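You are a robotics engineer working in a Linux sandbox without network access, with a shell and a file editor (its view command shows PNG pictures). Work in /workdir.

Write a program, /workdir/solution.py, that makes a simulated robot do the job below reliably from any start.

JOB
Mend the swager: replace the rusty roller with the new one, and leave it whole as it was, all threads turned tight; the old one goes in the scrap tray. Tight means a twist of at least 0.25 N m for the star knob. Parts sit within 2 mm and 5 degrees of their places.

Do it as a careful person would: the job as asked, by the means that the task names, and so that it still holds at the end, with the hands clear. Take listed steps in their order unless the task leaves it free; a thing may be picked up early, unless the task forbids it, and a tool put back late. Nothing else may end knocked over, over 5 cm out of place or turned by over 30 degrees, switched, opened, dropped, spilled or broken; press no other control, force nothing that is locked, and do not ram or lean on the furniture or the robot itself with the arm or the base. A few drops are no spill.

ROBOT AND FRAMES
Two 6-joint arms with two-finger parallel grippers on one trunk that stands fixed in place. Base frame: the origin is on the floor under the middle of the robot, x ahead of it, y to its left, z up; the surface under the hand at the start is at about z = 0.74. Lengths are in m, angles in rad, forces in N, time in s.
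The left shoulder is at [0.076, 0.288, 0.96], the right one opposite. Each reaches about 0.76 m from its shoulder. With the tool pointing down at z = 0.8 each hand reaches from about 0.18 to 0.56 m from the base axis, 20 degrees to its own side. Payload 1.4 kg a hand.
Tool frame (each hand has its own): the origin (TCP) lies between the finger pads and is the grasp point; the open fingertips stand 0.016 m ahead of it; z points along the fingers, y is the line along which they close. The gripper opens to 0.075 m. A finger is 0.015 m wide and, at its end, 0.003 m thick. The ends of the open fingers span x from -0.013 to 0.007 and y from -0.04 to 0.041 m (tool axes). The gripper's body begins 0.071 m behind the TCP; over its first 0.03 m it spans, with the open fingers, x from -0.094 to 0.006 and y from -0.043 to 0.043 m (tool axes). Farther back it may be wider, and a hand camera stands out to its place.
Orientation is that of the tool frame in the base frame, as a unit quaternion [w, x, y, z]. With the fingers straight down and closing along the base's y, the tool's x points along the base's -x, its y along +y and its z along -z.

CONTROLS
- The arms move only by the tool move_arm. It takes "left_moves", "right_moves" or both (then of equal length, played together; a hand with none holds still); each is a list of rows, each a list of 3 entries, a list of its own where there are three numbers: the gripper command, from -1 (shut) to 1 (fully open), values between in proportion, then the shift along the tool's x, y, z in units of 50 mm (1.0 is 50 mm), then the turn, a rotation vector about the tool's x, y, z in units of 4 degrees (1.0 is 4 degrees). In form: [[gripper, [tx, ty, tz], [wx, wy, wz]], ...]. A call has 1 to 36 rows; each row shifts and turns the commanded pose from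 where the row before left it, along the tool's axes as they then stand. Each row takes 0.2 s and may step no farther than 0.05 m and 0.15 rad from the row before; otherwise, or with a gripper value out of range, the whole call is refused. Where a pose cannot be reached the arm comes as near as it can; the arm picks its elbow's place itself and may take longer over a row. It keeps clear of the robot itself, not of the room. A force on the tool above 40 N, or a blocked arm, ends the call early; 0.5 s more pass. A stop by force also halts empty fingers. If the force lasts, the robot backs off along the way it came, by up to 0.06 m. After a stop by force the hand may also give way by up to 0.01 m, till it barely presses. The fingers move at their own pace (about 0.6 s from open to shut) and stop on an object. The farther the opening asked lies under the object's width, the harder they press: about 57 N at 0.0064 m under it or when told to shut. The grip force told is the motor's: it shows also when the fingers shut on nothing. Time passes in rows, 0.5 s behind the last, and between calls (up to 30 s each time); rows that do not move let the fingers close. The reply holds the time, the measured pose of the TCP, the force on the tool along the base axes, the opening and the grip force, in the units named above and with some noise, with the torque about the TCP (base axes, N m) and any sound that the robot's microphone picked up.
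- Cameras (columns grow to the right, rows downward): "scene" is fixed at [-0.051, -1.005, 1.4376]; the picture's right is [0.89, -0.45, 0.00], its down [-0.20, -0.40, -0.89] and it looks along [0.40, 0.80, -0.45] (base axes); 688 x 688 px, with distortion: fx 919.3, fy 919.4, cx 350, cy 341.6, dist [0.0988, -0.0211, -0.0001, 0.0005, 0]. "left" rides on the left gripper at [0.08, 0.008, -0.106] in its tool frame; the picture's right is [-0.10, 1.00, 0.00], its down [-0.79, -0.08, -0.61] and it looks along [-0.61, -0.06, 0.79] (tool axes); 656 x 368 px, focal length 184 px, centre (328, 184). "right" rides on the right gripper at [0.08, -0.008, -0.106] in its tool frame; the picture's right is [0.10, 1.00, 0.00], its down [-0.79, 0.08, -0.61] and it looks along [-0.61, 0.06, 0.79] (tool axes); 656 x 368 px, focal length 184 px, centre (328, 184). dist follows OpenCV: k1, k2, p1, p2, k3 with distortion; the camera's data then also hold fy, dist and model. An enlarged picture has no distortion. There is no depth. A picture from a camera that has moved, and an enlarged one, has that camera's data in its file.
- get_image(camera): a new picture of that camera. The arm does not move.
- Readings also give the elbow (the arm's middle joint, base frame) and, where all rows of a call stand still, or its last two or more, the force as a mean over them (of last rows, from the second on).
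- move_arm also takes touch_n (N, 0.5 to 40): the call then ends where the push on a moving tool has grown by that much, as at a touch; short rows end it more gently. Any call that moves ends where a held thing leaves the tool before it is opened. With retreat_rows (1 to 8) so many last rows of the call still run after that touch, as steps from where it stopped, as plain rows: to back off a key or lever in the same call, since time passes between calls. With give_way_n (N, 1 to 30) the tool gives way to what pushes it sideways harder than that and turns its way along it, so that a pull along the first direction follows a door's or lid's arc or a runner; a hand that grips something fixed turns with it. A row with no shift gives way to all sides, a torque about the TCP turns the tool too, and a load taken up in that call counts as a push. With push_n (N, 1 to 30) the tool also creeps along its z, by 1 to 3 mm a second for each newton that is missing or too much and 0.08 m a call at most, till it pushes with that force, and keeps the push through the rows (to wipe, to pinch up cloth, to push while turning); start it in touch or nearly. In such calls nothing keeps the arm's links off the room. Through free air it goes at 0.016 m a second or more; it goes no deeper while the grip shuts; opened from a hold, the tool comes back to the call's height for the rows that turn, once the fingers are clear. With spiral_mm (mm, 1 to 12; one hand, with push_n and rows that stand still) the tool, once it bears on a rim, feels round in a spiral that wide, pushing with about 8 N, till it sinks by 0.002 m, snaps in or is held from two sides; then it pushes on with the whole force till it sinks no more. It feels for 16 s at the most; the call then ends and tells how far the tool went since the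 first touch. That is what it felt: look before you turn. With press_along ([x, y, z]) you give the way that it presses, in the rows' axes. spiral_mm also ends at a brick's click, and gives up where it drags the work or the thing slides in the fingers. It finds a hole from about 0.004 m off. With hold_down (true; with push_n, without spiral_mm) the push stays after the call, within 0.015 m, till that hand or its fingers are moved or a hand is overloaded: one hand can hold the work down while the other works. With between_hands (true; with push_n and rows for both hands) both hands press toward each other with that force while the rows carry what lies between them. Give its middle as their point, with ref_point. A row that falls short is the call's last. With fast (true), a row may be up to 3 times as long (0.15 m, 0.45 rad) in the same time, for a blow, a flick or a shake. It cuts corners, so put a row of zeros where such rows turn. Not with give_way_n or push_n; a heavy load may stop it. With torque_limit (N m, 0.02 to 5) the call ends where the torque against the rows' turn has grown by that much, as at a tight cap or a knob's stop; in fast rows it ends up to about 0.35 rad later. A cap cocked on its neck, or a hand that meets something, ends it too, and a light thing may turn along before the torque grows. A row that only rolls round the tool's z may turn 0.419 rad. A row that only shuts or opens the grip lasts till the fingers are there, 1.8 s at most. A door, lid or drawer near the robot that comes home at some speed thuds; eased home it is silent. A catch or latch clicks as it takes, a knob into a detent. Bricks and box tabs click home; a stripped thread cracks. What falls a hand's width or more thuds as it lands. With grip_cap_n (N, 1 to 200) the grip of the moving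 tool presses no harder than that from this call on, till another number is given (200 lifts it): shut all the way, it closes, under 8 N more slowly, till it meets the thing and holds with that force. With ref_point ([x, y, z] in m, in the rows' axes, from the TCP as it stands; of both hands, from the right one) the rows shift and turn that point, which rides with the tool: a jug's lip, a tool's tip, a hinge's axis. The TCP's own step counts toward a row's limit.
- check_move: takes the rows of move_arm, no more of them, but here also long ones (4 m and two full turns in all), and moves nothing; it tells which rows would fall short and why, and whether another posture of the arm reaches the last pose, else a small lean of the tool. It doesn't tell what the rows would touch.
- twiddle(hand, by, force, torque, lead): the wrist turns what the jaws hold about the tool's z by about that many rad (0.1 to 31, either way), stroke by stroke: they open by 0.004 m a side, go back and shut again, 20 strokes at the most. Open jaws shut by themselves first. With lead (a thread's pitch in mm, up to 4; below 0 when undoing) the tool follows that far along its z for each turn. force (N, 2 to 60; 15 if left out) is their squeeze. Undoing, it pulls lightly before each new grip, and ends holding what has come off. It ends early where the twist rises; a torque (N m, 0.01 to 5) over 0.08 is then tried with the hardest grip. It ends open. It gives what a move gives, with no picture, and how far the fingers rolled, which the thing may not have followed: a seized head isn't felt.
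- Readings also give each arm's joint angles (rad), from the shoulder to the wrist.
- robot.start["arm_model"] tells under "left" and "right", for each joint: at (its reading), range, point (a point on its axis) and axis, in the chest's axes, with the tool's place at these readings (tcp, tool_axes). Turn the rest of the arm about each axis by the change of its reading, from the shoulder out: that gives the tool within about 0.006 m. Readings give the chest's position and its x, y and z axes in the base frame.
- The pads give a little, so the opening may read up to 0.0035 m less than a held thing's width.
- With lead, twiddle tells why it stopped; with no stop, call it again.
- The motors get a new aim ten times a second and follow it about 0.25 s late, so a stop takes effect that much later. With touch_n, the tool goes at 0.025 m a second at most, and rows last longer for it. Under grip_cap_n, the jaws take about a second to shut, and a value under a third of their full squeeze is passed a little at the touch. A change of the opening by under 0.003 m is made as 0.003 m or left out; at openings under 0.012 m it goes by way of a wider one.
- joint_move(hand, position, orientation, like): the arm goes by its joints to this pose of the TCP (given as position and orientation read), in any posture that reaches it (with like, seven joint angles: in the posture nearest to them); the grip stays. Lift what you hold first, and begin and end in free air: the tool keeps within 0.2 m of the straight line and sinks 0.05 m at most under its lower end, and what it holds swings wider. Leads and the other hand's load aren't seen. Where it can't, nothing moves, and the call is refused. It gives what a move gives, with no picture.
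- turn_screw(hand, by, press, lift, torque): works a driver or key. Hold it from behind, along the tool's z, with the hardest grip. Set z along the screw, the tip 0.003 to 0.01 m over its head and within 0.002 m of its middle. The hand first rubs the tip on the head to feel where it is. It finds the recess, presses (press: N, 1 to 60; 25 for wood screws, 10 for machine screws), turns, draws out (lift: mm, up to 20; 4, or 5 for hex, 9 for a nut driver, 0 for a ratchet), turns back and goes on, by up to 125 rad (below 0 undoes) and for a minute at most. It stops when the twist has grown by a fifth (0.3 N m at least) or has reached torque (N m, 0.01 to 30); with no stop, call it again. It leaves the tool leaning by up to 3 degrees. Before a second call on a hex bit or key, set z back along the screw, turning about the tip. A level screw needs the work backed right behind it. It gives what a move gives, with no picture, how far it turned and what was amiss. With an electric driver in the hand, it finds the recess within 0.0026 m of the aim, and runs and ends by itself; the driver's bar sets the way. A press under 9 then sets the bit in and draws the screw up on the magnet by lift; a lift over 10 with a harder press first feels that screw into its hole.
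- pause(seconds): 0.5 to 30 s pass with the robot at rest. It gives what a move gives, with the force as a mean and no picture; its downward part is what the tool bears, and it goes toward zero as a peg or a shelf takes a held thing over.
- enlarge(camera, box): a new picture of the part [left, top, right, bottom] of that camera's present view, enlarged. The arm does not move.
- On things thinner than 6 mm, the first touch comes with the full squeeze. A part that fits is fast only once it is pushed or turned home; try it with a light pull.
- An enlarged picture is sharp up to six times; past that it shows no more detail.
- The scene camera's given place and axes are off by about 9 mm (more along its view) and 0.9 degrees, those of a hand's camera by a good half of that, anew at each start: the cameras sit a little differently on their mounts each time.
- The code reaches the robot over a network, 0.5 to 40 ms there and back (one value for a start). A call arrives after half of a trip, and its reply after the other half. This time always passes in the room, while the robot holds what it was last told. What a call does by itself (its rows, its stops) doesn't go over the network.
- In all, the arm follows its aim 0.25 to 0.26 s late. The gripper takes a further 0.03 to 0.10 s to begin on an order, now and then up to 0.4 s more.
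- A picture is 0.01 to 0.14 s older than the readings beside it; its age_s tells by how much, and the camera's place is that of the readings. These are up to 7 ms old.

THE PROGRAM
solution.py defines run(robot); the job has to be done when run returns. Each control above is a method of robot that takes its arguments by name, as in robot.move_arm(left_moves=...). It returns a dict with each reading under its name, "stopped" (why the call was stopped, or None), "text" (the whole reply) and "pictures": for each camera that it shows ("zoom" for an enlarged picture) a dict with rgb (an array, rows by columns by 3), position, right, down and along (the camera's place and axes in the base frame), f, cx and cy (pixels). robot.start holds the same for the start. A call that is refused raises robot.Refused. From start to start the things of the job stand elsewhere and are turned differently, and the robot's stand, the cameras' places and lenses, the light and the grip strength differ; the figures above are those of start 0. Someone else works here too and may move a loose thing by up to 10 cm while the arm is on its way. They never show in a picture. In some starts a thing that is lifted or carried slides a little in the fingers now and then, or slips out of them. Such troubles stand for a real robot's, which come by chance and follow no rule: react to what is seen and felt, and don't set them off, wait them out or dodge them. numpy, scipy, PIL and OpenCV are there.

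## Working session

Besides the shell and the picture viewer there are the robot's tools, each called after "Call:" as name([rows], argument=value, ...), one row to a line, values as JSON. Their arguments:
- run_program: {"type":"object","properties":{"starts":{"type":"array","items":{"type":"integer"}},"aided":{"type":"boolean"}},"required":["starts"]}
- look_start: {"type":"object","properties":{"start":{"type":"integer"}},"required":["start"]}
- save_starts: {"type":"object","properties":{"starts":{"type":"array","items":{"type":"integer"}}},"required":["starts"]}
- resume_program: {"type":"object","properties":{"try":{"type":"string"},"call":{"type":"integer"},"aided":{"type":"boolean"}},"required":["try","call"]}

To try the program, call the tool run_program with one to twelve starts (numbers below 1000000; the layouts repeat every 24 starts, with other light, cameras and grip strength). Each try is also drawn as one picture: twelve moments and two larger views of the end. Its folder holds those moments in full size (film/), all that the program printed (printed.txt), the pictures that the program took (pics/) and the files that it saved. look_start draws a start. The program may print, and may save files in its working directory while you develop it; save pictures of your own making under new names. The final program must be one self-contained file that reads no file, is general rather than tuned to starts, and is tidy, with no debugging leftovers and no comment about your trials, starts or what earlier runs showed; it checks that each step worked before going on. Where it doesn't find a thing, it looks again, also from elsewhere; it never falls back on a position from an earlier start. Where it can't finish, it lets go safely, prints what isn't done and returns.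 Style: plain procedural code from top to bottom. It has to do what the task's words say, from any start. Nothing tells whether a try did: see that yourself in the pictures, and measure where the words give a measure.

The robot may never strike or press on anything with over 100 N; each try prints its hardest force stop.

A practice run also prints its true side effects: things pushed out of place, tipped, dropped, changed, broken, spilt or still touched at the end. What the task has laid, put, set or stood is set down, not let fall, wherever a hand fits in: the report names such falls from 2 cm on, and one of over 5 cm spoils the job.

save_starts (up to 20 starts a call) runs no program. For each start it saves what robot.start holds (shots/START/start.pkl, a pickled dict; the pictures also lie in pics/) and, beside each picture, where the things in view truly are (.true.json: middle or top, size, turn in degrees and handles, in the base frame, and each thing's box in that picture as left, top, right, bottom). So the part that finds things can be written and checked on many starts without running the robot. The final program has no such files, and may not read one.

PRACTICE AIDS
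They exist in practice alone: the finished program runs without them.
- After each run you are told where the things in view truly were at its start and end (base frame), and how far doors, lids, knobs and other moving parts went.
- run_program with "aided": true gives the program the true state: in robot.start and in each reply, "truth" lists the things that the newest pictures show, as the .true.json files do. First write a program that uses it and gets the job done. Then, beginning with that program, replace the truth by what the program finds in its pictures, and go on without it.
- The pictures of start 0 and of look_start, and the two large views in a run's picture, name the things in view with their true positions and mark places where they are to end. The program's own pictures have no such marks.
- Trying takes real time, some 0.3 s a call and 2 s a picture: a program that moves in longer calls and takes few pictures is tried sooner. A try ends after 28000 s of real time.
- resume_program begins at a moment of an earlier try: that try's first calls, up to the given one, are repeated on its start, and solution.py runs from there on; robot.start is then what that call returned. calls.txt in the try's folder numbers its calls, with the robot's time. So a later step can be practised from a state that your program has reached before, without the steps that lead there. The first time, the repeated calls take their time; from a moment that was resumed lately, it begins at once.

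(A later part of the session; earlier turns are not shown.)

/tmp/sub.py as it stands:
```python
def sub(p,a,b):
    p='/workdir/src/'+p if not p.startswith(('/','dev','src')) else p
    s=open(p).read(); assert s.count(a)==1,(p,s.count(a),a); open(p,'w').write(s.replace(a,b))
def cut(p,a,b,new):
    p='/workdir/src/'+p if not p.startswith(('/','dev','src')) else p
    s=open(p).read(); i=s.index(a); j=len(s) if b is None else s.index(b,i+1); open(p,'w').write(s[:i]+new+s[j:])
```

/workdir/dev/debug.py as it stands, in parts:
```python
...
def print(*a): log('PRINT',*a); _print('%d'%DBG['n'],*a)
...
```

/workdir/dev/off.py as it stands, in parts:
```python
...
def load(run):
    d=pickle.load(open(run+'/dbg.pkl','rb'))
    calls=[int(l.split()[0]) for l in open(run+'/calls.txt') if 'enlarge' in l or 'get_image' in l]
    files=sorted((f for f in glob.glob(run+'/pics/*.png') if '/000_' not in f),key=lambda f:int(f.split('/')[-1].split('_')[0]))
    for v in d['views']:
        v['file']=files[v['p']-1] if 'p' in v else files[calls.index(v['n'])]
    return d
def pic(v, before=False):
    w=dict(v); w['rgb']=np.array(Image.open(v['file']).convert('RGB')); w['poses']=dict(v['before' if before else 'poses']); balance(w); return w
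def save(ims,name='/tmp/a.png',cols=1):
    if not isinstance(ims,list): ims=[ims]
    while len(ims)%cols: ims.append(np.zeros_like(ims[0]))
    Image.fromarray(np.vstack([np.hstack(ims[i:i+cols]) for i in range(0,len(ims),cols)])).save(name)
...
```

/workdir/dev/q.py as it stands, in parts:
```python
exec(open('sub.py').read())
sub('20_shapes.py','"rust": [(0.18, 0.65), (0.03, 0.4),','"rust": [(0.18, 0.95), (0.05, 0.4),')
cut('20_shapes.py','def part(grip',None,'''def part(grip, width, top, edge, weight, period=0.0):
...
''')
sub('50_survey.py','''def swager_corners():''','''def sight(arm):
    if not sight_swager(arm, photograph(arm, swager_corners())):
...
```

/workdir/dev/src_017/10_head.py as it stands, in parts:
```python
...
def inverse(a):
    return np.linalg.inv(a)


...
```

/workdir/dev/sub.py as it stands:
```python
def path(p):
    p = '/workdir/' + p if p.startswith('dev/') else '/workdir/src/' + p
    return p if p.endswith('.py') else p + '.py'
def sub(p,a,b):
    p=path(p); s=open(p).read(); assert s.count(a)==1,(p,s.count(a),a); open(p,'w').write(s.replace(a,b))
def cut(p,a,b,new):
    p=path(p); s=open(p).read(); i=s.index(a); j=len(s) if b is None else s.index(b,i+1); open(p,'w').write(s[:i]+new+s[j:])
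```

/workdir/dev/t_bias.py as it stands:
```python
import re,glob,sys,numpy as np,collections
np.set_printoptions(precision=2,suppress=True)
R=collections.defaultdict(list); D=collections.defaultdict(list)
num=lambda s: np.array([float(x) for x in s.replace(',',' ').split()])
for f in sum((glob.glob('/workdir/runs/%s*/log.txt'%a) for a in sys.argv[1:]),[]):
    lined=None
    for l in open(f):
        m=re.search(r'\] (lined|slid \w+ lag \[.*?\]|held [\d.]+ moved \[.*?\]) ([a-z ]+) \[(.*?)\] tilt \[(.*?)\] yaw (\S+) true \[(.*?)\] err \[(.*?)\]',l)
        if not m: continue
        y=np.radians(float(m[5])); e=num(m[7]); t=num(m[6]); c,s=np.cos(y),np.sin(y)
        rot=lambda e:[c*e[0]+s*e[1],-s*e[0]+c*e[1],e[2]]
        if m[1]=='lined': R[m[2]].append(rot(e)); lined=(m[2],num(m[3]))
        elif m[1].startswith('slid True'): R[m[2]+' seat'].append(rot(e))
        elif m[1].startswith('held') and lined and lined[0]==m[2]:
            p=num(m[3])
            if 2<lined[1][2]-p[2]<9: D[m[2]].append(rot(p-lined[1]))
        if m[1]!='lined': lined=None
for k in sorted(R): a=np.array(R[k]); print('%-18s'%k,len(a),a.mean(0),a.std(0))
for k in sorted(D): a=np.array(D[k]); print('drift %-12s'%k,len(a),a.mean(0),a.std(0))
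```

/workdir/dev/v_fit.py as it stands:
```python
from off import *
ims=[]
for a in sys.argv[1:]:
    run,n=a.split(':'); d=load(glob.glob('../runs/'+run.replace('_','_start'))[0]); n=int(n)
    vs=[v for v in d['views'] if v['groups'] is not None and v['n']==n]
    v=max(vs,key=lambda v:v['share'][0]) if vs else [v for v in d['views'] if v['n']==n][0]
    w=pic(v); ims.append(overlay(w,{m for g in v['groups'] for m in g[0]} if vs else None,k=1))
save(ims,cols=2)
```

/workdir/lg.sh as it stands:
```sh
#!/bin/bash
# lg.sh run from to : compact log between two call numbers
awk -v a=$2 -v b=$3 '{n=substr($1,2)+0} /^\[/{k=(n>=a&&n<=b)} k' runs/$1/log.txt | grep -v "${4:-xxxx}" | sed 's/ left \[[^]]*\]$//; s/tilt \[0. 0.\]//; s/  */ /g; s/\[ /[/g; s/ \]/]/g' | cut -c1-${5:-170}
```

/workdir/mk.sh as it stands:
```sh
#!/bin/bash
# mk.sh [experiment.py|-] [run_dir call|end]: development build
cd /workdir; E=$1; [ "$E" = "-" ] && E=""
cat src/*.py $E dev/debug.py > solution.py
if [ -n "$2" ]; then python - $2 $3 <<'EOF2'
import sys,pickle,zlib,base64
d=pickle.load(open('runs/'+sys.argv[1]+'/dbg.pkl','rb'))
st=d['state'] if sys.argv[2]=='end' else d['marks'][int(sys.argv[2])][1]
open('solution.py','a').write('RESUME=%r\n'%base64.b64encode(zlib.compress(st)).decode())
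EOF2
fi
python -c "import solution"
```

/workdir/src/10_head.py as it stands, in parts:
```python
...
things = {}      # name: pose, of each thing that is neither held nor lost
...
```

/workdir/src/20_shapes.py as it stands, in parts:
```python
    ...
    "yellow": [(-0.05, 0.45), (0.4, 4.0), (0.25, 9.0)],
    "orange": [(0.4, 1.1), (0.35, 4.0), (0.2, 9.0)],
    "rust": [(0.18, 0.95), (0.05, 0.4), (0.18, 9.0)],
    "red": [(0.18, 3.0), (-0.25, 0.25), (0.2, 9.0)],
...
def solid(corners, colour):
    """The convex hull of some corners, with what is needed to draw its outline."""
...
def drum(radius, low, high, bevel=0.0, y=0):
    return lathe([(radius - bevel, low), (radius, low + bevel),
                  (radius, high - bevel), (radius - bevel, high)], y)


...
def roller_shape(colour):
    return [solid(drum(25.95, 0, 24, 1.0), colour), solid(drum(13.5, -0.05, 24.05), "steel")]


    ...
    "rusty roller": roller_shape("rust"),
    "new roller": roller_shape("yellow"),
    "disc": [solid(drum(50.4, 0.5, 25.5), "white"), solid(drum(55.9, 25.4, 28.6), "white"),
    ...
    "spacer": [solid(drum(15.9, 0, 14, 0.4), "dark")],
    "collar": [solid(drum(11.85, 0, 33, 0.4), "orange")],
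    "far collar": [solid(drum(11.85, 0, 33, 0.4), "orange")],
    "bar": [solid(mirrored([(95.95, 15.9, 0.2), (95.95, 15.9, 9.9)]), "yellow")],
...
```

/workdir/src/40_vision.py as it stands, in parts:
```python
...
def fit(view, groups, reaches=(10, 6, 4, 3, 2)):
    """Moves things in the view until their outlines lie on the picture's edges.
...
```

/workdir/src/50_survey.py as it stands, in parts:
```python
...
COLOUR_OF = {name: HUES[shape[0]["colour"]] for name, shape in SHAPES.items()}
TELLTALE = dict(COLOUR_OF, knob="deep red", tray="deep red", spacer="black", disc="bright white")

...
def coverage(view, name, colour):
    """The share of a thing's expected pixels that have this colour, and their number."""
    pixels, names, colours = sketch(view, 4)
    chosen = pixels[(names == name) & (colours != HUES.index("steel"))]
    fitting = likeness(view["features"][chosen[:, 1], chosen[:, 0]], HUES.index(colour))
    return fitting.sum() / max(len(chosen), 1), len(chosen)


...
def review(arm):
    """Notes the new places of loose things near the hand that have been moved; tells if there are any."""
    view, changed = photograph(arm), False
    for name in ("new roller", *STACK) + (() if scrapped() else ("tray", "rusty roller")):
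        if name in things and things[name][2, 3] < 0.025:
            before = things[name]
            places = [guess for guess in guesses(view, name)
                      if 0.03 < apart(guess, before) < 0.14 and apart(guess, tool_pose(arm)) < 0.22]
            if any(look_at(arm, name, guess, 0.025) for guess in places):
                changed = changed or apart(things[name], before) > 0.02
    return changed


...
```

```bash
cd /workdir/dev && cat > t_sight.py <<'EOF'
from off import *
from multiprocessing import Pool
def one(run):
    cv2.setNumThreads(1); d=load(run); out=[]
    for v in d['views'][::3]:
        if v['groups'] and v['groups'][0][0][0]=='base' and v['groups'][0][1][0]<.01:
            w=pic(v,True); f=fit(w,v['groups'])[0]
            out.append([f.mean(),v['share'][0],norm(inverse(w['poses']['base'])[:3,3]-inverse(v['poses']['base'])[:3,3])*1000])
    return out
a=np.array(sum(Pool(2).map(one,sorted(glob.glob('../runs/02[1-9]_*'))),[])); print(len(a),np.percentile(a,[0,5,50,95,100],axis=0).T)
EOF
python t_look.py ../runs/02[123]_* > /tmp/l0; python - <<'EOF'
from sub import *
sub('20_shapes','''    "orange": [(0.4, 1.1), (0.35, 4.0), (0.2, 9.0)],
''','''    "brass": [(-0.05, 0.45), (0.2, 4.0), (0.25, 9.0)],
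    "orange": [(0.4, 1.1), (0.35, 4.0), (0.2, 9.0)],
    "bronze": [(0.3, 1.1), (0.22, 4.0), (0.2, 9.0)],
''')
sub('20_shapes','''    "collar": [solid(drum(11.85, 0, 33, 0.4), "orange")],
    "far collar": [solid(drum(11.85, 0, 33, 0.4), "orange")],''','''    "collar": [solid(drum(11.85, 0, 33, 0.4), "bronze")],
    "far collar": [solid(drum(11.85, 0, 33, 0.4), "bronze")],''')
sub('20_shapes','roller_shape("yellow")','roller_shape("brass")')
sub('50_survey','''TELLTALE = dict(COLOUR_OF, knob="deep red", tray="deep red", spacer="black", disc="bright white")''','''TELLTALE = {**COLOUR_OF, "knob": "deep red", "tray": "deep red", "spacer": "black", "disc": "bright white",
            "collar": "orange", "new roller": "yellow"}''')
EOF
python t_look.py ../runs/02[123]_* > /tmp/l1; cat /tmp/l0; echo; diff /tmp/l0 /tmp/l1; python t_sight.py
```

```text
390 accepted 351
/021_start5 469 knob True 0.56 0.92 [ 1.  1. -0.] d 0.15 0.005
/021_start5 581 knob True 0.56 0.88 [0. 0. 0.] d 0.14 0.003
/022_start3 242 tray True 0.86 1.00 [ 15.  20. -17.] d 0.21 0.025
/022_start4 20 new roller True 0.94 0.93 [ 13.  14. -10.] d 0.26 0.025
/022_start7 306 spacer False 0.54 0.85 [-29.  68.   4.] d 0.16 0.025
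023_start10 231 disc True 0.64 0.96 [ 13. -14.  -7.] d 0.22 0.025
023_start12 23 new roller True 0.98 0.87 [  9. -16. -16.] d 0.63 0.025
023_start12 572 tray True 0.75 0.98 [ 14. -13. -16.] d 0.33 0.025
023_start12 573 rusty roller True 1.00 0.97 [ 11. -16. -10.] d 0.32 0.025
023_start14 233 disc False 0.26 0.94 [ 5. -6.  4.] d 0.09 0.025
023_start15 18 tray True 0.59 0.96 [ 3. -8. -4.] d 0.31 0.025
023_start15 560 tray True 0.53 0.99 [  5.  -5. -15.] d 0.31 0.025

5c5
< /022_start4 20 new roller True 0.94 0.93 [ 13.  14. -10.] d 0.26 0.025
---
> /022_start4 20 new roller True 0.91 0.99 [ 13.  15. -10.] d 0.26 0.025
8c8
< 023_start12 23 new roller True 0.98 0.87 [  9. -16. -16.] d 0.63 0.025
---
> 023_start12 23 new roller True 0.98 0.96 [  9. -16. -16.] d 0.63 0.025
13a14
> 023_start16 21 new roller False 0.43 0.97 [-157. -713.   -2.] d 0.94 0.025
202 [[0.06 0.83 0.91 0.96 0.98]
 [0.05 0.82 0.9  0.96 0.97]
 [0.   0.02 0.09 0.41 8.87]]
```

```bash
cd /workdir && python - <<'EOF'
import json,glob,collections
S=collections.defaultdict(collections.Counter)
for f in glob.glob('shots/*/**/*scene*.true.json',recursive=True):
    j=json.load(open(f)); j=j if isinstance(j,list) else j.get('things',j)
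    for t in j:
        if 'size' in t: S[t['name']][tuple(t['size'])]+=1
for k,v in S.items(): print(k,dict(v))
EOF
cd dev; python v_fit.py 023_15:18 023_15:560 022_0:16 022_0:542 022_7:306 023_14:233
```

```text
new roller {(0.052, 0.052, 0.024): 24}
black roller {(0.052, 0.052, 0.024): 24}
beading disc {(0.112, 0.112, 0.043): 24}
ring spacer {(0.032, 0.032, 0.014): 24}
bronze collar {(0.024, 0.024, 0.033): 48}
bridge bar {(0.192, 0.032, 0.01): 24}
star knob {(0.042, 0.048, 0.028): 24}
rusty roller {(0.052, 0.052, 0.024): 24}
scrap tray {(0.154, 0.124): 24, (0.17, 0.14, 0.025): 23}
leaflet {(0.42, 0.193, 0.265): 6}
```

View /tmp/a.png

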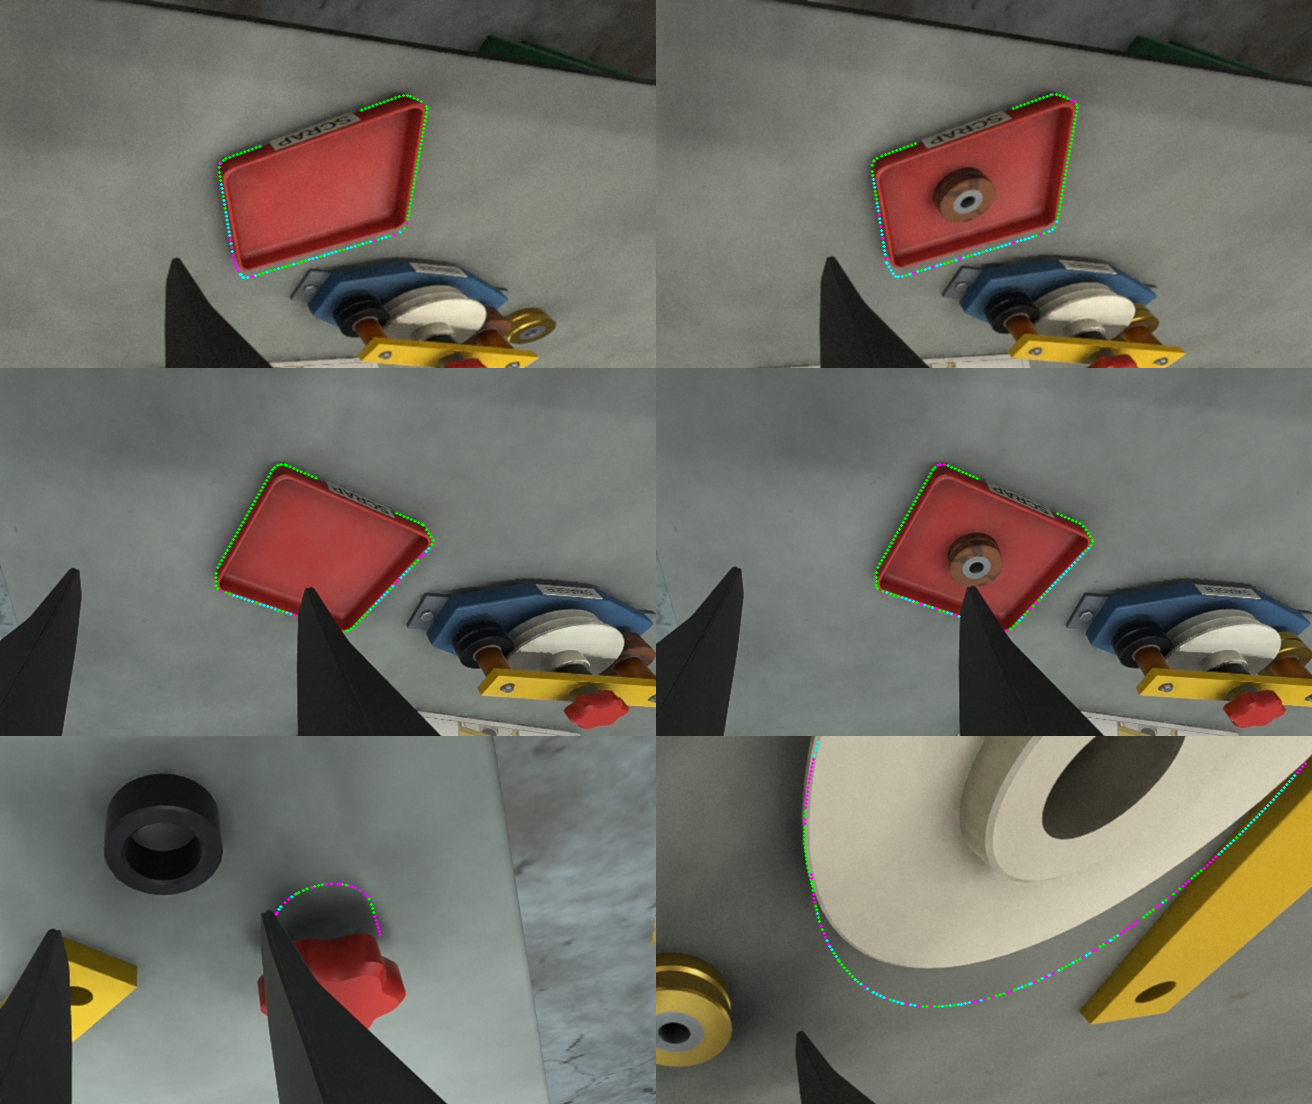

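```bash
cd /workdir/dev && python - <<'EOF'
from sub import *
sub('50_survey','''        if name in things and things[name][2, 3] < 0.025:
            before''','''        if name in things and things[name][2, 3] < 0.025 and coverage(view, name, TELLTALE[name])[0] < 0.6:
            before''')
EOF
cd ..; for r in 022_start8 023_start12; do n=$(grep "slipped" runs/$r/log.txt | sed 's/\[\([0-9]*\).*/\1/'); ./lg.sh $r $((n-6)) $((n+8)) xxxx 160; done; cd dev; python - <<'EOF'
from off import *
for run in sorted(glob.glob('../runs/02[1-9]_*')):
    d=load(run)
    for i,(k,kw,rep) in enumerate(d['calls']):
        if rep['stopped'] and 'left the tool' in rep['stopped']:
            s='left' if 'left_moves' in kw else 'right'; p=d['calls'][i-1][2]
            print(run[8:],i+1,rep['stopped'][:22],'rows',len(kw[s+'_moves']),'from',np.array(p[s+'_position'])-[0,0,.74],'to',(np.array(rep[s+'_position'])-[0,0,.74])*1000,rep[s+'_width'],[l for l in rep['text'].split('\n') if 'sound' in l])
EOF
```

```text
[243 400s] approached left tip [110.1 38.5 7.3] yaw -41.1 tilt 34.4 w 68.4 F [-0.9 0.4 -0.6] T [-0.04 -0.02 -0.01]
[246 403s] held 0.74 moved [-0.4 0. 0.1] new roller [109.2 39.2 32.3] tilt [-0.7 -0.2] yaw -41 true [109, 39, 33, 46, 1] err [0.2 0.2 -0.7]
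[246 403s] lifted, sag [0. 0.1 -3.4] F [0.1 -0.3 -4.3]
[247 405s] ! stopped in row 3 (left hand): the held thing left the tool; the commanded pose is now the []
[247 405s] PRINT The new roller slipped out of the fingers.
[249 408s] == search new roller
[251 408s] look_at True 0.82 new roller [106.8 44.3 9.9] yaw 42 true [105, 43, 12, 45, 0] err [1.8 1.3 -2.1]
[251 408s] == deliver new roller
[252 411s] went left sag [-2.4 0.6 7.1]
[254 411s] look_at True 0.95 new roller [104.9 44.1 11.] yaw 42 true [105, 43, 12, 45, 0] err [-0.1 1.1 -1.]
[281 419s] look_at True 0.99 disc [-76.3 218.3 20.3] yaw 3 true [-76, 215, 21, -57, 0] err [-0.3 3.3 -0.7]
[285 424s] approached left tip [-76.5 218.6 32.8] yaw 2.9 tilt 17.1 w 55.7 F [0.9 -0.3 0.9] T [0.01 0.02 0.04]
[287 426s] ! stopped in row 5 (left hand): the held thing left the tool; the commanded pose is now the []
[287 426s] PRINT The disc slipped out of the fingers.
[289 430s] == search disc
[291 430s] look_at True 0.97 disc [-76.3 218.7 20.4] yaw 36 true [-77, 216, 21, -57, 0] err [0.7 2.7 -0.6]
[291 430s] == deliver disc
[292 431s] went left sag [-0.9 0.5 2.4]
[294 431s] look_at True 0.98 disc [-76.4 219. 20.1] yaw 36 true [-77, 216, 21, -57, 0] err [0.6 3. -0.9]Traceback (most recent call last):
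  File "<stdin>", line 7, in <module>
KeyError: 'left_position'
```

```bash
cd /workdir/dev; cat > t_slip.py <<'EOF'
from off import *
for run in sorted(sum((glob.glob('../runs/%s*'%a) for a in sys.argv[1:]),[])):
    try: d=load(run)
    except Exception: continue
    C=d.get('calls',[])
    for i,(k,kw,rep) in enumerate(C):
        if rep['stopped'] and 'left the tool' in rep['stopped']:
            s='left' if 'left_moves' in kw else 'right'; p=[c[2] for c in C[:i] if s+'_position' in c[2]][-1]
            print(run[8:],i+1,rep['stopped'][:18],'of',len(kw[s+'_moves']),'from',((np.array(p[s+'_position'])-[0,0,.74])*1000).round(),'to',((np.array(rep[s+'_position'])-[0,0,.74])*1000).round(),rep[s+'_width'],[l for l in rep['text'].split('\n') if 'sound' in l])
EOF
python t_slip.py 01 02
```

```text
017_start5 375 stopped in row 4 ( of 4 from [414. 403.  14.] to [420. 406.  41.] 0.0 []
017_start8 247 stopped in row 5 ( of 5 from [537. -69.  21.] to [545. -66.  60.] 0.0 []
017_start8 426 stopped in row 9 ( of 19 from [371. 354.  35.] to [406. 162. 113.] 0.0 []
021_start1 442 stopped in row 11  of 14 from [429.  46. 146.] to [462.  44. 154.] 0.0 []
021_start2 163 stopped in row 9 ( of 11 from [477. 176. 152.] to [478. 386.  94.] 0.0 []
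021_start2 386 stopped in row 3 ( of 20 from [426. 452.  43.] to [436. 420.  82.] 0.0 []
021_start5 458 stopped in row 14  of 14 from [476.   8. 142.] to [500.  21. 155.] 0.0 []
022_start8 247 stopped in row 3 ( of 11 from [536. -59.  45.] to [538. -61. 120.] 0.0 []
023_start12 287 stopped in row 5 ( of 5 from [400. 317.  50.] to [408. 317.  80.] 0.0 []
```

```bash
cd /workdir && ./mk.sh -
```

```text
(no output)
```

Call:
run_program(starts=[9,17,18,19,20,21,22,23], aided=true)

```text
start 9: the program ran to its end; ended at 869 s after 589 calls; force stops 0; side effects: none; picture: runs/024_start9/film.png
truly, at the start (base frame, m): new roller middle [0.518, 0.06, 0.752], turned 59.0 degrees; black roller middle [0.43, -0.078, 0.792], turned -90.0 degrees; beading disc middle [0.43, 0.0, 0.801], turned -90.0 degrees; ring spacer middle [0.43, 0.0, 0.83], turned -90.0 degrees; bronze collar middle [0.43, 0.078, 0.82], turned -90.0 degrees; bronze collar middle [0.43, -0.078, 0.82], turned -90.0 degrees; bridge bar middle [0.43, 0.0, 0.843], turned -90.0 degrees; star knob middle [0.43, 0.0, 0.862], turned -90.0 degrees; rusty roller middle [0.43, 0.078, 0.792], turned -90.0 degrees; scrap tray top [0.459, -0.26, 0.744], turned -106.0 degrees; scrap tray middle [0.459, -0.26, 0.752], turned -106.0 degrees
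truly, at the end (base frame, m): new roller middle [0.43, 0.078, 0.792], turned 10.0 degrees; black roller middle [0.43, -0.078, 0.792], turned -90.0 degrees; beading disc middle [0.43, 0.0, 0.801], turned -76.0 degrees; ring spacer middle [0.43, 0.0, 0.83], turned -90.0 degrees; bronze collar middle [0.43, 0.078, 0.82], turned -92.0 degrees; bronze collar middle [0.43, -0.078, 0.82], turned -90.0 degrees; bridge bar middle [0.43, -0.001, 0.843], turned -90.0 degrees; star knob middle [0.43, 0.0, 0.862], turned -97.0 degrees; rusty roller middle [0.466, -0.26, 0.756], turned -152.0 degrees; scrap tray top [0.459, -0.26, 0.744], turned -106.0 degrees; scrap tray middle [0.459, -0.26, 0.752], turned -106.0 degrees
397 The bar slipped out of the fingers.
411 The bar slipped out of the fingers.
589 The swager is mended.

start 17: the program ran to its end; ended at 1062 s after 714 calls; force stops 0; side effects: none; picture: runs/024_start17/film.png
truly, at the start (base frame, m): new roller middle [0.51, 0.162, 0.752], turned 77.0 degrees; black roller middle [0.48, -0.128, 0.792], turned -90.0 degrees; beading disc middle [0.48, -0.05, 0.801], turned -90.0 degrees; ring spacer middle [0.48, -0.05, 0.83], turned -90.0 degrees; bronze collar middle [0.48, 0.028, 0.82], turned -90.0 degrees; bronze collar middle [0.48, -0.128, 0.82], turned -90.0 degrees; bridge bar middle [0.48, -0.05, 0.843], turned -90.0 degrees; star knob middle [0.48, -0.05, 0.862], turned -90.0 degrees; rusty roller middle [0.48, 0.028, 0.792], turned -90.0 degrees; scrap tray top [0.372, -0.254, 0.744], turned -53.0 degrees; scrap tray middle [0.372, -0.254, 0.752], turned -53.0 degrees
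truly, at the end (base frame, m): new roller middle [0.48, 0.028, 0.792], turned 70.0 degrees; black roller middle [0.48, -0.128, 0.792], turned -90.0 degrees; beading disc middle [0.48, -0.05, 0.801], turned -96.0 degrees; ring spacer middle [0.48, -0.05, 0.83], turned -90.0 degrees; bronze collar middle [0.48, 0.028, 0.82], turned -91.0 degrees; bronze collar middle [0.48, -0.128, 0.82], turned -90.0 degrees; bridge bar middle [0.48, -0.05, 0.843], turned -90.0 degrees; star knob middle [0.48, -0.05, 0.862], turned -40.0 degrees; rusty roller middle [0.379, -0.254, 0.756], turned -68.0 degrees; scrap tray top [0.372, -0.254, 0.744], turned -53.0 degrees; scrap tray middle [0.372, -0.254, 0.752], turned -53.0 degrees
203 The disc slipped out of the fingers.
544 A step failed: the knob does not go onto its post.
714 The swager is mended.

start 18: the program ran to its end; ended at 841 s after 552 calls; force stops 0; side effects: none; picture: runs/024_start18/film.png
truly, at the start (base frame, m): new roller middle [0.448, 0.172, 0.752], turned 76.0 degrees; black roller middle [0.43, -0.178, 0.792], turned -90.0 degrees; beading disc middle [0.43, -0.1, 0.801], turned -90.0 degrees; ring spacer middle [0.43, -0.1, 0.83], turned -90.0 degrees; bronze collar middle [0.43, -0.022, 0.82], turned -90.0 degrees; bronze collar middle [0.43, -0.178, 0.82], turned -90.0 degrees; bridge bar middle [0.43, -0.1, 0.843], turned -90.0 degrees; star knob middle [0.43, -0.1, 0.862], turned -90.0 degrees; rusty roller middle [0.43, -0.022, 0.792], turned -90.0 degrees; scrap tray top [0.342, -0.317, 0.744], turned -54.0 degrees; scrap tray middle [0.342, -0.317, 0.752], turned -54.0 degrees; leaflet middle [0.642, -0.022, 0.873], turned -96.0 degrees
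truly, at the end (base frame, m): new roller middle [0.43, -0.022, 0.792], turned 53.0 degrees; black roller middle [0.43, -0.178, 0.792], turned -90.0 degrees; beading disc middle [0.43, -0.1, 0.801], turned -90.0 degrees; ring spacer middle [0.43, -0.1, 0.83], turned -85.0 degrees; bronze collar middle [0.43, -0.022, 0.82], turned -90.0 degrees; bronze collar middle [0.43, -0.178, 0.82], turned -90.0 degrees; bridge bar middle [0.43, -0.101, 0.843], turned -90.0 degrees; star knob middle [0.43, -0.1, 0.862], turned -96.0 degrees; rusty roller middle [0.344, -0.319, 0.756], turned -160.0 degrees; scrap tray top [0.342, -0.317, 0.744], turned -54.0 degrees; scrap tray middle [0.342, -0.317, 0.752], turned -54.0 degrees; purple tea tin middle [0.29, 0.75, 0.773], turned -90.0 degrees; orange tea tin middle [0.375, 0.75, 0.773], turned -90.0 degrees
552 The swager is mended.

start 19: the program ran to its end; ended at 949 s after 705 calls; force stops 0; side effects: none; picture: runs/024_start19/film.png
truly, at the start (base frame, m): new roller middle [0.284, 0.216, 0.752], turned 89.0 degrees; black roller middle [0.43, 0.022, 0.792], turned -90.0 degrees; beading disc middle [0.43, 0.1, 0.801], turned -90.0 degrees; ring spacer middle [0.43, 0.1, 0.83], turned -90.0 degrees; bronze collar middle [0.43, 0.178, 0.82], turned -90.0 degrees; bronze collar middle [0.43, 0.022, 0.82], turned -90.0 degrees; bridge bar middle [0.43, 0.1, 0.843], turned -90.0 degrees; star knob middle [0.43, 0.1, 0.862], turned -90.0 degrees; rusty roller middle [0.43, 0.178, 0.792], turned -90.0 degrees; scrap tray top [0.48, -0.135, 0.744], turned -63.0 degrees; scrap tray middle [0.48, -0.135, 0.752], turned -63.0 degrees
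truly, at the end (base frame, m): new roller middle [0.43, 0.178, 0.792], turned 132.0 degrees; black roller middle [0.43, 0.022, 0.792], turned -90.0 degrees; beading disc middle [0.43, 0.1, 0.801], turned -93.0 degrees; ring spacer middle [0.43, 0.1, 0.83], turned -91.0 degrees; bronze collar middle [0.403, 0.249, 0.752], turned -56.0 degrees; bronze collar middle [0.43, 0.022, 0.82], turned -90.0 degrees; bridge bar middle [0.394, 0.451, 0.745], turned 26.0 degrees; star knob middle [0.242, 0.455, 0.754], turned 12.0 degrees; rusty roller middle [0.482, -0.143, 0.756], turned -111.0 degrees; scrap tray top [0.481, -0.135, 0.744], turned -63.0 degrees; scrap tray middle [0.481, -0.135, 0.752], turned -63.0 degrees
351 The collar slipped out of the fingers.
384 A step failed: the collar was not found.
416 A step failed: the collar was not found.
448 A step failed: the collar was not found.
480 A step failed: the collar was not found.
512 A step failed: the collar was not found.
544 A step failed: the collar was not found.
576 A step failed: the collar was not found.
608 A step failed: the collar was not found.
640 A step failed: the collar was not found.
672 A step failed: the collar was not found.
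704 A step failed: the collar was not found.
705 Not done: the collar is not on the swager; the bar is not on the swager; the knob is not on the swager; the knob is not tightened.

start 20: the program ran to its end; ended at 869 s after 549 calls; force stops 0; side effects: none; picture: runs/024_start20/film.png
truly, at the start (base frame, m): new roller middle [0.516, 0.222, 0.752], turned -158.0 degrees; black roller middle [0.48, -0.078, 0.792], turned -90.0 degrees; beading disc middle [0.48, 0.0, 0.801], turned -90.0 degrees; ring spacer middle [0.48, 0.0, 0.83], turned -90.0 degrees; bronze collar middle [0.48, 0.078, 0.82], turned -90.0 degrees; bronze collar middle [0.48, -0.078, 0.82], turned -90.0 degrees; bridge bar middle [0.48, 0.0, 0.843], turned -90.0 degrees; star knob middle [0.48, 0.0, 0.862], turned -90.0 degrees; rusty roller middle [0.48, 0.078, 0.792], turned -90.0 degrees; scrap tray top [0.386, -0.219, 0.744], turned -67.0 degrees; scrap tray middle [0.386, -0.219, 0.752], turned -67.0 degrees
truly, at the end (base frame, m): new roller middle [0.48, 0.078, 0.792], turned 176.0 degrees; black roller middle [0.48, -0.078, 0.792], turned -90.0 degrees; beading disc middle [0.48, 0.0, 0.801], turned 165.0 degrees; ring spacer middle [0.48, 0.0, 0.83], turned -91.0 degrees; bronze collar middle [0.48, 0.078, 0.82], turned -90.0 degrees; bronze collar middle [0.48, -0.078, 0.82], turned -90.0 degrees; bridge bar middle [0.48, 0.0, 0.843], turned -90.0 degrees; star knob middle [0.48, 0.0, 0.862], turned -103.0 degrees; rusty roller middle [0.389, -0.222, 0.756], turned -110.0 degrees; scrap tray top [0.386, -0.219, 0.744], turned -67.0 degrees; scrap tray middle [0.386, -0.219, 0.752], turned -67.0 degrees
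549 The swager is mended.

start 21: the program ran to its end; ended at 851 s after 538 calls; force stops 0; side effects: none; picture: runs/024_start21/film.png
truly, at the start (base frame, m): new roller middle [0.299, 0.228, 0.752], turned 40.0 degrees; black roller middle [0.43, -0.028, 0.792], turned -90.0 degrees; beading disc middle [0.43, 0.05, 0.801], turned -90.0 degrees; ring spacer middle [0.43, 0.05, 0.83], turned -90.0 degrees; bronze collar middle [0.43, 0.128, 0.82], turned -90.0 degrees; bronze collar middle [0.43, -0.028, 0.82], turned -90.0 degrees; bridge bar middle [0.43, 0.05, 0.843], turned -90.0 degrees; star knob middle [0.43, 0.05, 0.862], turned -90.0 degrees; rusty roller middle [0.43, 0.128, 0.792], turned -90.0 degrees; scrap tray top [0.375, -0.251, 0.744], turned -92.0 degrees; scrap tray middle [0.375, -0.251, 0.752], turned -92.0 degrees; leaflet middle [0.692, 0.002, 0.873], turned -73.0 degrees
truly, at the end (base frame, m): new roller middle [0.43, 0.128, 0.792], turned 72.0 degrees; black roller middle [0.43, -0.028, 0.792], turned -90.0 degrees; beading disc middle [0.43, 0.05, 0.801], turned -91.0 degrees; ring spacer middle [0.43, 0.05, 0.83], turned -91.0 degrees; bronze collar middle [0.43, 0.128, 0.82], turned -90.0 degrees; bronze collar middle [0.43, -0.028, 0.82], turned -90.0 degrees; bridge bar middle [0.43, 0.05, 0.843], turned -90.0 degrees; star knob middle [0.43, 0.05, 0.862], turned -96.0 degrees; rusty roller middle [0.373, -0.257, 0.756], turned -121.0 degrees; scrap tray top [0.375, -0.251, 0.744], turned -92.0 degrees; scrap tray middle [0.375, -0.251, 0.752], turned -92.0 degrees
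538 The swager is mended.

start 22: the program ran to its end; ended at 849 s after 548 calls; force stops 0; side effects: none; picture: runs/024_start22/film.png
truly, at the start (base frame, m): new roller middle [0.345, 0.203, 0.752], turned -154.0 degrees; black roller middle [0.48, -0.178, 0.792], turned -90.0 degrees; beading disc middle [0.48, -0.1, 0.801], turned -90.0 degrees; ring spacer middle [0.48, -0.1, 0.83], turned -90.0 degrees; bronze collar middle [0.48, -0.022, 0.82], turned -90.0 degrees; bronze collar middle [0.48, -0.178, 0.82], turned -90.0 degrees; bridge bar middle [0.48, -0.1, 0.843], turned -90.0 degrees; star knob middle [0.48, -0.1, 0.862], turned -90.0 degrees; rusty roller middle [0.48, -0.022, 0.792], turned -90.0 degrees; scrap tray top [0.487, -0.419, 0.744], turned -66.0 degrees; scrap tray middle [0.487, -0.419, 0.752], turned -66.0 degrees
truly, at the end (base frame, m): new roller middle [0.48, -0.022, 0.792], turned -129.0 degrees; black roller middle [0.48, -0.178, 0.792], turned -90.0 degrees; beading disc middle [0.48, -0.1, 0.801], turned -105.0 degrees; ring spacer middle [0.48, -0.1, 0.83], turned -105.0 degrees; bronze collar middle [0.48, -0.022, 0.82], turned -90.0 degrees; bronze collar middle [0.48, -0.178, 0.82], turned -90.0 degrees; bridge bar middle [0.48, -0.101, 0.843], turned -90.0 degrees; star knob middle [0.48, -0.1, 0.862], turned -97.0 degrees; rusty roller middle [0.489, -0.421, 0.756], turned -126.0 degrees; scrap tray top [0.487, -0.419, 0.744], turned -66.0 degrees; scrap tray middle [0.487, -0.419, 0.752], turned -66.0 degrees; purple tea tin middle [0.34, 0.75, 0.773], turned -90.0 degrees
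548 The swager is mended.

start 23: the program ran to its end; ended at 859 s after 565 calls; force stops 0; side effects: none; picture: runs/024_start23/film.png
truly, at the start (base frame, m): new roller middle [0.386, -0.032, 0.752], turned -86.0 degrees; black roller middle [0.48, -0.078, 0.792], turned -90.0 degrees; beading disc middle [0.48, 0.0, 0.801], turned -90.0 degrees; ring spacer middle [0.48, 0.0, 0.83], turned -90.0 degrees; bronze collar middle [0.48, 0.078, 0.82], turned -90.0 degrees; bronze collar middle [0.48, -0.078, 0.82], turned -90.0 degrees; bridge bar middle [0.48, 0.0, 0.843], turned -90.0 degrees; star knob middle [0.48, 0.0, 0.862], turned -90.0 degrees; rusty roller middle [0.48, 0.078, 0.792], turned -90.0 degrees; scrap tray top [0.432, -0.242, 0.744], turned -106.0 degrees; scrap tray middle [0.432, -0.242, 0.752], turned -106.0 degrees
truly, at the end (base frame, m): new roller middle [0.48, 0.078, 0.792], turned -97.0 degrees; black roller middle [0.48, -0.078, 0.792], turned -90.0 degrees; beading disc middle [0.48, 0.0, 0.801], turned -90.0 degrees; ring spacer middle [0.48, 0.0, 0.83], turned -89.0 degrees; bronze collar middle [0.48, 0.078, 0.82], turned -91.0 degrees; bronze collar middle [0.48, -0.078, 0.82], turned -90.0 degrees; bridge bar middle [0.48, -0.001, 0.843], turned -90.0 degrees; star knob middle [0.48, 0.0, 0.862], turned -38.0 degrees; rusty roller middle [0.428, -0.246, 0.756], turned -120.0 degrees; scrap tray top [0.432, -0.242, 0.744], turned -106.0 degrees; scrap tray middle [0.432, -0.242, 0.752], turned -106.0 degrees
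380 The bar slipped out of the fingers.
428 The knob slipped out of the fingers.
565 The swager is mended.
```

```bash
cd /workdir && python sm.py 024 | cut -c1-250; python dev/t_bias.py 024; cd dev; python t_slip.py 024; cd ..; ./lg.sh 024_start19 340 366 xxxx 160
```

```text
024_start9 20 steps ['bar:1'] uns 0 rev 0 min s/h/l 0.78 0.66 0.70 T [0.29, 0.39, 0.45, 0.54, 0.6] Tmin -0.08 ['The bar slipped out of the fingers.', 'The bar slipped out of the fingers.'] []
024_start17 19 steps ['disc:1', 'knob:3F', 'knob:3F', 'knob:3F', 'knob:3F', 'knob:3F'] uns 0 rev 0 min s/h/l 0.76 0.39 0.66 T [0.35, 0.43, 0.45, 0.47, 0.53] Tmin -0.09 ['The disc slipped out of the fingers.', 'A step failed: the knob does not go onto
024_start18 16 steps ['disc:1', 'spacer:1'] uns 0 rev 2 min s/h/l 0.81 0.68 0.62 T [0.31, 0.38, 0.43, 0.5, 0.6] Tmin -0.06 [] []
024_start19 24 steps ['new:2', 'spacer:1'] uns 0 rev 0 min s/h/l 0.80 0.69 0.85 T None Tmin -0.06 ['The collar slipped out of the fingers.', 'A step failed: the collar was not found.', 'A step failed: the collar was not found.', 'A step failed: the c
024_start20 16 steps ['disc:1', 'spacer:1', 'knob:3F', 'knob:2'] uns 0 rev 0 min s/h/l 0.83 0.48 0.71 T [0.4, 0.48, 0.5, 0.47, 0.67] Tmin -0.06 [] []
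024_start21 16 steps ['new:1', 'spacer:1', 'bar:1'] uns 0 rev 0 min s/h/l 0.76 0.71 0.76 T [0.48, 0.3, 0.43, 0.47, 0.56] Tmin -0.1 [] []
024_start22 16 steps ['spacer:1', 'bar:1'] uns 0 rev 0 min s/h/l 0.82 0.62 0.75 T [0.31, 0.4, 0.44, 0.46, 0.61] Tmin -0.05 [] []
024_start23 20 steps ['disc:1', 'spacer:1', 'knob:1'] uns 0 rev 0 min s/h/l 0.81 0.49 0.75 T [0.33, 0.45, 0.46, 0.52, 0.61] Tmin -0.09 ['The bar slipped out of the fingers.', 'The knob slipped out of the fingers.'] []
bar                7 [-0.21 -0.67  0.43] [0.2  0.35 0.28]
bar seat           7 [-0.46 -0.61  0.01] [0.17 0.54 0.73]
collar             7 [-0.35  0.19  0.27] [0.42 0.17 0.33]
collar seat        7 [ 0.05 -0.02 -0.4 ] [0.25 0.11 0.25]
disc               16 [-0.25  0.3   0.45] [0.27 0.31 0.42]
disc seat          8 [ 0.17  0.14 -0.14] [0.14 0.23 0.19]
knob               13 [0.29 0.16 1.63] [0.63 0.39 1.89]
knob seat          7 [ 0.08 -0.02 -0.09] [0.78 0.27 0.28]
new roller         8 [-0.44  0.17  0.58] [0.43 0.58 0.23]
new roller seat    8 [-0.03  0.27  0.55] [0.21 0.2  0.36]
spacer             16 [ 0.2   0.14 -0.05] [0.46 0.31 0.33]
spacer seat        8 [ 0.46  0.03 -0.02] [0.43 0.2  0.26]
024_start17 203 stopped in row 14  of 14 from [477. -51. 187.] to [332. 207. 110.] 0.0 []
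024_start19 351 stopped in row 10  of 13 from [430. 395.  48.] to [430. 225. 145.] 0.0 []
024_start23 380 stopped in row 10  of 19 from [422. 460.  40.] to [461. 220. 141.] 0.0 []
024_start23 428 stopped in row 14  of 26 from [286. 450.  48.] to [387. 205. 121.] 0.0 []
024_start9 397 stopped in row 9 ( of 20 from [381. 432.  42.] to [408. 253. 115.] 0.0 []
024_start9 411 stopped in row 6 ( of 15 from [395. 297.  41.] to [412. 200. 107.] 0.0 []
[340 488s] let go, lag [-0.9 0.3 -3.3]
[340 488s] == deliver collar
[341 492s] went left sag [0. -2.7 1.7]
[343 492s] look_at True 1.00 collar [3.8 301. 16.1] yaw 15 true [5, 296, 16, -60, 0] err [-1.2 5. 0.1]
[347 496s] approached left tip [3. 301.3 15.] yaw 15.1 tilt 17.2 w 39.7 F [-1.4 -0.6 0.2] T [0. 0.02 -0.05]
[350 499s] held 1.00 moved [0.4 0.1 0.2] collar [3. 300.5 37.5] tilt [-1. -0.2] yaw 15 true [3, 297, 38, -59, 1] err [0. 3.5 -0.5]
[350 499s] lifted, sag [-0.6 -0.8 -4.7] F [0.1 0.2 -1.5]
[351 501s] ! stopped in row 10 (left hand): the held thing left the tool; the commanded pose is now the ['heard: thud']
[351 501s] PRINT The collar slipped out of the fingers.
[353 504s] == search collar
[355 504s] look_at False 0.31 collar [-26.5 153.2 16.5] yaw 34 true [-27, 149, 12, -56, 90] err [0.5 4.2 4.5]
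[357 504s] look_at False 0.23 collar [-32.7 122.7 16.5] yaw 59 true [-27, 149, 12, -56, 90] err [-5.7 -26.3 4.5]
[358 507s] went left sag [0.6 -0.3 -0.7]
[360 507s] look_at False 0.21 collar [-29.6 158.4 16.5] yaw 28 true [-27, 149, 12, -56, 90] err [-2.6 9.4 4.5]
[361 509s] went right sag [1. -0.2 -0.6]
[363 509s] look_at False 0.24 collar [-32.5 122.2 16.5] yaw 50 true [-27, 149, 12, -56, 90] err [-5.5 -26.8 4.5]
[364 512s] went left sag [-2.1 -0.9 3.8]
[366 512s] look_at False 0.38 collar [-26. 151.3 16.5] yaw 34 true [-27, 149, 12, -56, 90] err [1. 2.3 4.5]
```

```bash
cd /workdir && grep "stirred\|slid \|lined\|held \|approached" runs/024_start17/log.txt | awk '{n=substr($1,2)+0} n>=430 && n<=610' | sed 's/  */ /g; s/\[ /[/g; s/ \]/]/g; s/ yaw -*[0-9]* true/ true/; s/moved //' | cut -c1-150
```

```text
[433 586s] approached left tip [-197.6 458.5 14.6] yaw 86.2 tilt 51.5 w 57.1 F [0.2 -0.3 -0.1] T [0. -0.02 0.02]
[436 589s] held 0.62 [-1.3 0.6 -2.5] knob [-200.1 457.3 39.] tilt [2.6 0.2] true [-200, 452, 38, 56, 0] err [-0.1 5.3 1.]
[438 595s] held 0.39 [0. -0. 0.] knob [1.5 -2.4 157.] tilt [0.7 0.6] true [0, -4, 153, -90, 6] err [1.5 1.6 4.]
[441 597s] lined knob [-0.4 -0.6 143.3] tilt [-0.3 -0.4] true [-1, -1, 139, -90, 7] err [0.6 0.4 4.3]
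[447 608s] stirred 0.2 lag [1.4 -2.9 5.2] [0.3 -2.1 121.6]
[449 615s] stirred 0.2 lag [2.2 -4.2 5.9] [0.9 -1.7 121.7]
[451 623s] stirred -0.2 lag [3.4 -5.1 7.] [1.4 -0.9 121.7]
[452 623s] slid False lag [3.4 -5.1 7.] knob [1.2 -1.2 136.] tilt [0.3 0.4] true [0, -1, 132, -89, 6] err [1.2 -0.2 4.]
[454 624s] held 0.48 [0. -0. 0.] knob [0.6 -1.9 146.3] tilt [0.2 0.3] true [0, -1, 141, -89, 6] err [0.6 -0.9 5.3]
[463 630s] lined knob [-1.4 0.3 143.7] tilt [0. -0.1] true [-2, 0, 140, -90, 7] err [0.6 0.3 3.7]
[471 643s] stirred -0.6 lag [2.6 -2.8 10.6] [0.5 -2. 122.]
[473 650s] stirred 0.1 lag [3.3 -4.2 11.4] [0.9 -1.6 121.7]
[475 658s] stirred -0.1 lag [4.5 -5.3 12.4] [1.3 -1.2 121.7]
[476 658s] slid False lag [4.5 -5.3 12.4] knob [1.1 -1.3 136.] tilt [0.2 0.2] true [1, -1, 132, -90, 6] err [0.1 -0.3 4.]
[478 659s] held 0.54 [0. -0. 0.] knob [1.6 -0.6 151.4] tilt [-0.1 0.3] true [0, -1, 147, -90, 7] err [1.6 0.4 4.4]
[484 664s] lined knob [-1.6 1.4 144.7] tilt [0.2 0.] true [-2, 1, 141, -90, 6] err [0.4 0.4 3.7]
[492 676s] stirred -0.2 lag [2.6 -3.8 9.3] [0.6 -1.7 121.6]
[494 684s] stirred -0.0 lag [3.6 -5. 10.3] [1.1 -1.4 121.7]
[496 691s] stirred -0.3 lag [5.1 -5.9 11.4] [1.7 -1. 122.]
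[497 691s] slid False lag [5.1 -5.9 11.4] knob [1.2 -1.1 136.1] tilt [0.3 0.2] true [1, -1, 132, -90, 6] err [0.2 -0.1 4.1]
[499 693s] held 0.50 [0. -0. 0.] knob [0.5 -0.2 147.9] tilt [0. -0.] true [-1, 0, 143, -90, 7] err [1.5 -0.2 4.9]
[503 695s] lined knob [-2. 1.5 143.8] tilt [-0.3 -0.] true [-3, 2, 140, -89, 7] err [1. -0.5 3.8]
[512 709s] stirred -0.0 lag [3.4 -3.8 13.] [1.1 -1.3 121.6]
[514 716s] stirred -0.2 lag [4.3 -5. 14.] [1.1 -1.3 121.8]
[516 724s] stirred -0.1 lag [5.4 -6. 15.] [1.2 -1.1 121.9]
[517 724s] slid False lag [5.4 -6. 15.] knob [1.1 -1.1 136.] tilt [0.5 0.3] true [0, -1, 132, -90, 6] err [1.1 -0.1 4.]
[519 726s] held 0.43 [0. -0. 0.] knob [1. -2.1 153.4] tilt [0.8 0.3] true [1, -1, 149, -89, 6] err [0. -1.1 4.4]
[530 733s] lined knob [-1.3 0.6 141.4] tilt [-0.1 0.2] true [-2, 1, 137, -90, 7] err [0.7 -0.4 4.4]
[538 746s] stirred -0.2 lag [3.3 -2.2 11.9] [1.2 -0.7 121.4]
[540 754s] stirred -0.1 lag [4.3 -3.5 12.9] [1.1 -1.4 121.8]
[542 761s] stirred -0.1 lag [5.4 -4.8 13.9] [1.3 -1.3 121.9]
[543 761s] slid False lag [5.4 -4.8 13.9] knob [1.1 -1.3 136.] tilt [0.4 0.5] true [0, -1, 132, -89, 6] err [1.1 -0.3 4.]
[548 770s] held 0.54 [0. -0. 0.] knob [-139.9 458.9 66.8] tilt [-0.2 -0.6] true [-141, 453, 62, 50, 7] err [1.1 5.9 4.8]
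[561 784s] approached left tip [-137.1 463.4 11.9] yaw 21.6 tilt 11.6 w 56.8 F [-0.1 0.6 -0.1] T [-0.03 0.06 0.01]
[564 787s] held 0.79 [-0.2 0.7 0.4] knob [-137.4 461.8 36.5] tilt [-1.1 0.6] true [-141, 457, 36, 52, 1] err [3.6 4.8 0.5]
[567 790s] held 0.77 [-0.1 0. 0.1] knob [-198.2 459.2 65.4] tilt [-0.2 -0.3] true [-199, 451, 64, 115, 1] err [0.8 8.2 1.4]
[581 804s] approached left tip [-198.2 458.1 16.1] yaw 86.0 tilt 51.6 w 57.1 F [-0.6 -0.5 -0.2] T [-0.01 0.02 0.]
[584 807s] held 0.61 [-1.4 0.4 -2.2] knob [-199.5 455.6 40.6] tilt [2.2 -0.1] true [-201, 452, 39, 116, 0] err [1.5 3.6 1.6]
[586 814s] held 0.49 [-0. -0. 0.] knob [2.2 -0.9 156.3] tilt [0.8 0.5] true [1, -2, 155, -30, 2] err [1.2 1.1 1.3]
[597 822s] lined knob [0.5 -0.2 144.1] tilt [0. -0.] true [1, -1, 143, -30, 3] err [-0.5 0.8 1.1]
[605 828s] slid True lag [-0.2 1.7 8.4] knob [-0.3 1.3 131.] tilt [0.5 -0.] true [0, 0, 131, -30, 0] err [-0.3 1.3 0.]
```

```bash
cd /workdir && ls runs/024_start17/film | head -20; grep "approached" runs/024_start17/log.txt | sed 's/  */ /g' | cut -c1-90; python - <<'EOF'
from PIL import Image
import glob
f=sorted(glob.glob('/workdir/runs/022_start8/film/*'))
a=Image.open(f[7]).crop((120,40,480,400)).resize((720,720),Image.BICUBIC)
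b=Image.open('/workdir/start0/pics/000_scene.png').crop((100,0,460,360)).resize((720,720),Image.BICUBIC)
im=Image.new('RGB',(1440,720)); im.paste(a,(0,0)); im.paste(b,(720,0)); im.save('/tmp/a.png')
EOF
```

```text
00_0s.png
01_39s.png
02_73s.png
03_121s.png
04_182s.png
05_254s.png
06_349s.png
07_481s.png
08_627s.png
09_773s.png
10_906s.png
11_1062s.png
[30 28s] approached left tip [ 0.9 -2.5 123.4] yaw -59.7 tilt 51.6 w 57.1 F [-0.6 0. 0.1] 
[144 267s] approached left tip [ -1.3 12.9 102. ] yaw -90.2 tilt 34.5 w 47.9 F [ 3.4 -1.1 
[162 290s] approached left tip [-0.7 78.2 78.4] yaw -30.2 tilt 22.6 w 40.0 F [0. 0.8 1.1] 
[181 314s] approached left tip [ 0.1 -0.2 89.3] yaw -45.2 tilt 28.7 w 47.0 F [-0.7 -0.1 0.
[199 338s] approached left tip [-0.3 -0.3 76.4] yaw -44.9 tilt 34.3 w 56.0 F [ 0.5 0.7 -0.
[212 361s] approached right tip [ 0.9 77.3 49.5] yaw 14.8 tilt 28.6 w 68.0 F [ 0.9 0.8 -0.
[236 391s] approached left tip [ 30.3 212.2 6.8] yaw -21.6 tilt 23.1 w 68.0 F [ 0.3 0.1 -0
[279 431s] approached left tip [-141. 269.9 34.6] yaw -72.5 tilt 34.4 w 56.0 F [-1.8 -0.4 
[312 469s] approached left tip [ 26.3 403.2 7.3] yaw 5.8 tilt 28.6 w 47.9 F [ 1.3 0.7 -0.7
[342 497s] approached left tip [-78.1 482. 15.9] yaw 20.3 tilt 23.0 w 39.8 F [0. 1. 0.9] T
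[381 534s] approached left tip [-72.4 409. 5.8] yaw 38.9 tilt 34.5 w 48.2 F [-1. 0.2 0.4] 
[413 567s] approached left tip [-155.1 456.4 12.2] yaw 81.0 tilt 17.3 w 57.1 F [-0.3 -0.7 
[433 586s] approached left tip [-197.6 458.5 14.6] yaw 86.2 tilt 51.5 w 57.1 F [ 0.2 -0.3 
[561 784s] approached left tip [-137.1 463.4 11.9] yaw 21.6 tilt 11.6 w 56.8 F [-0.1 0.6 -
[581 804s] approached left tip [-198.2 458.1 16.1] yaw 86.0 tilt 51.6 w 57.1 F [-0.6 -0.5 
```

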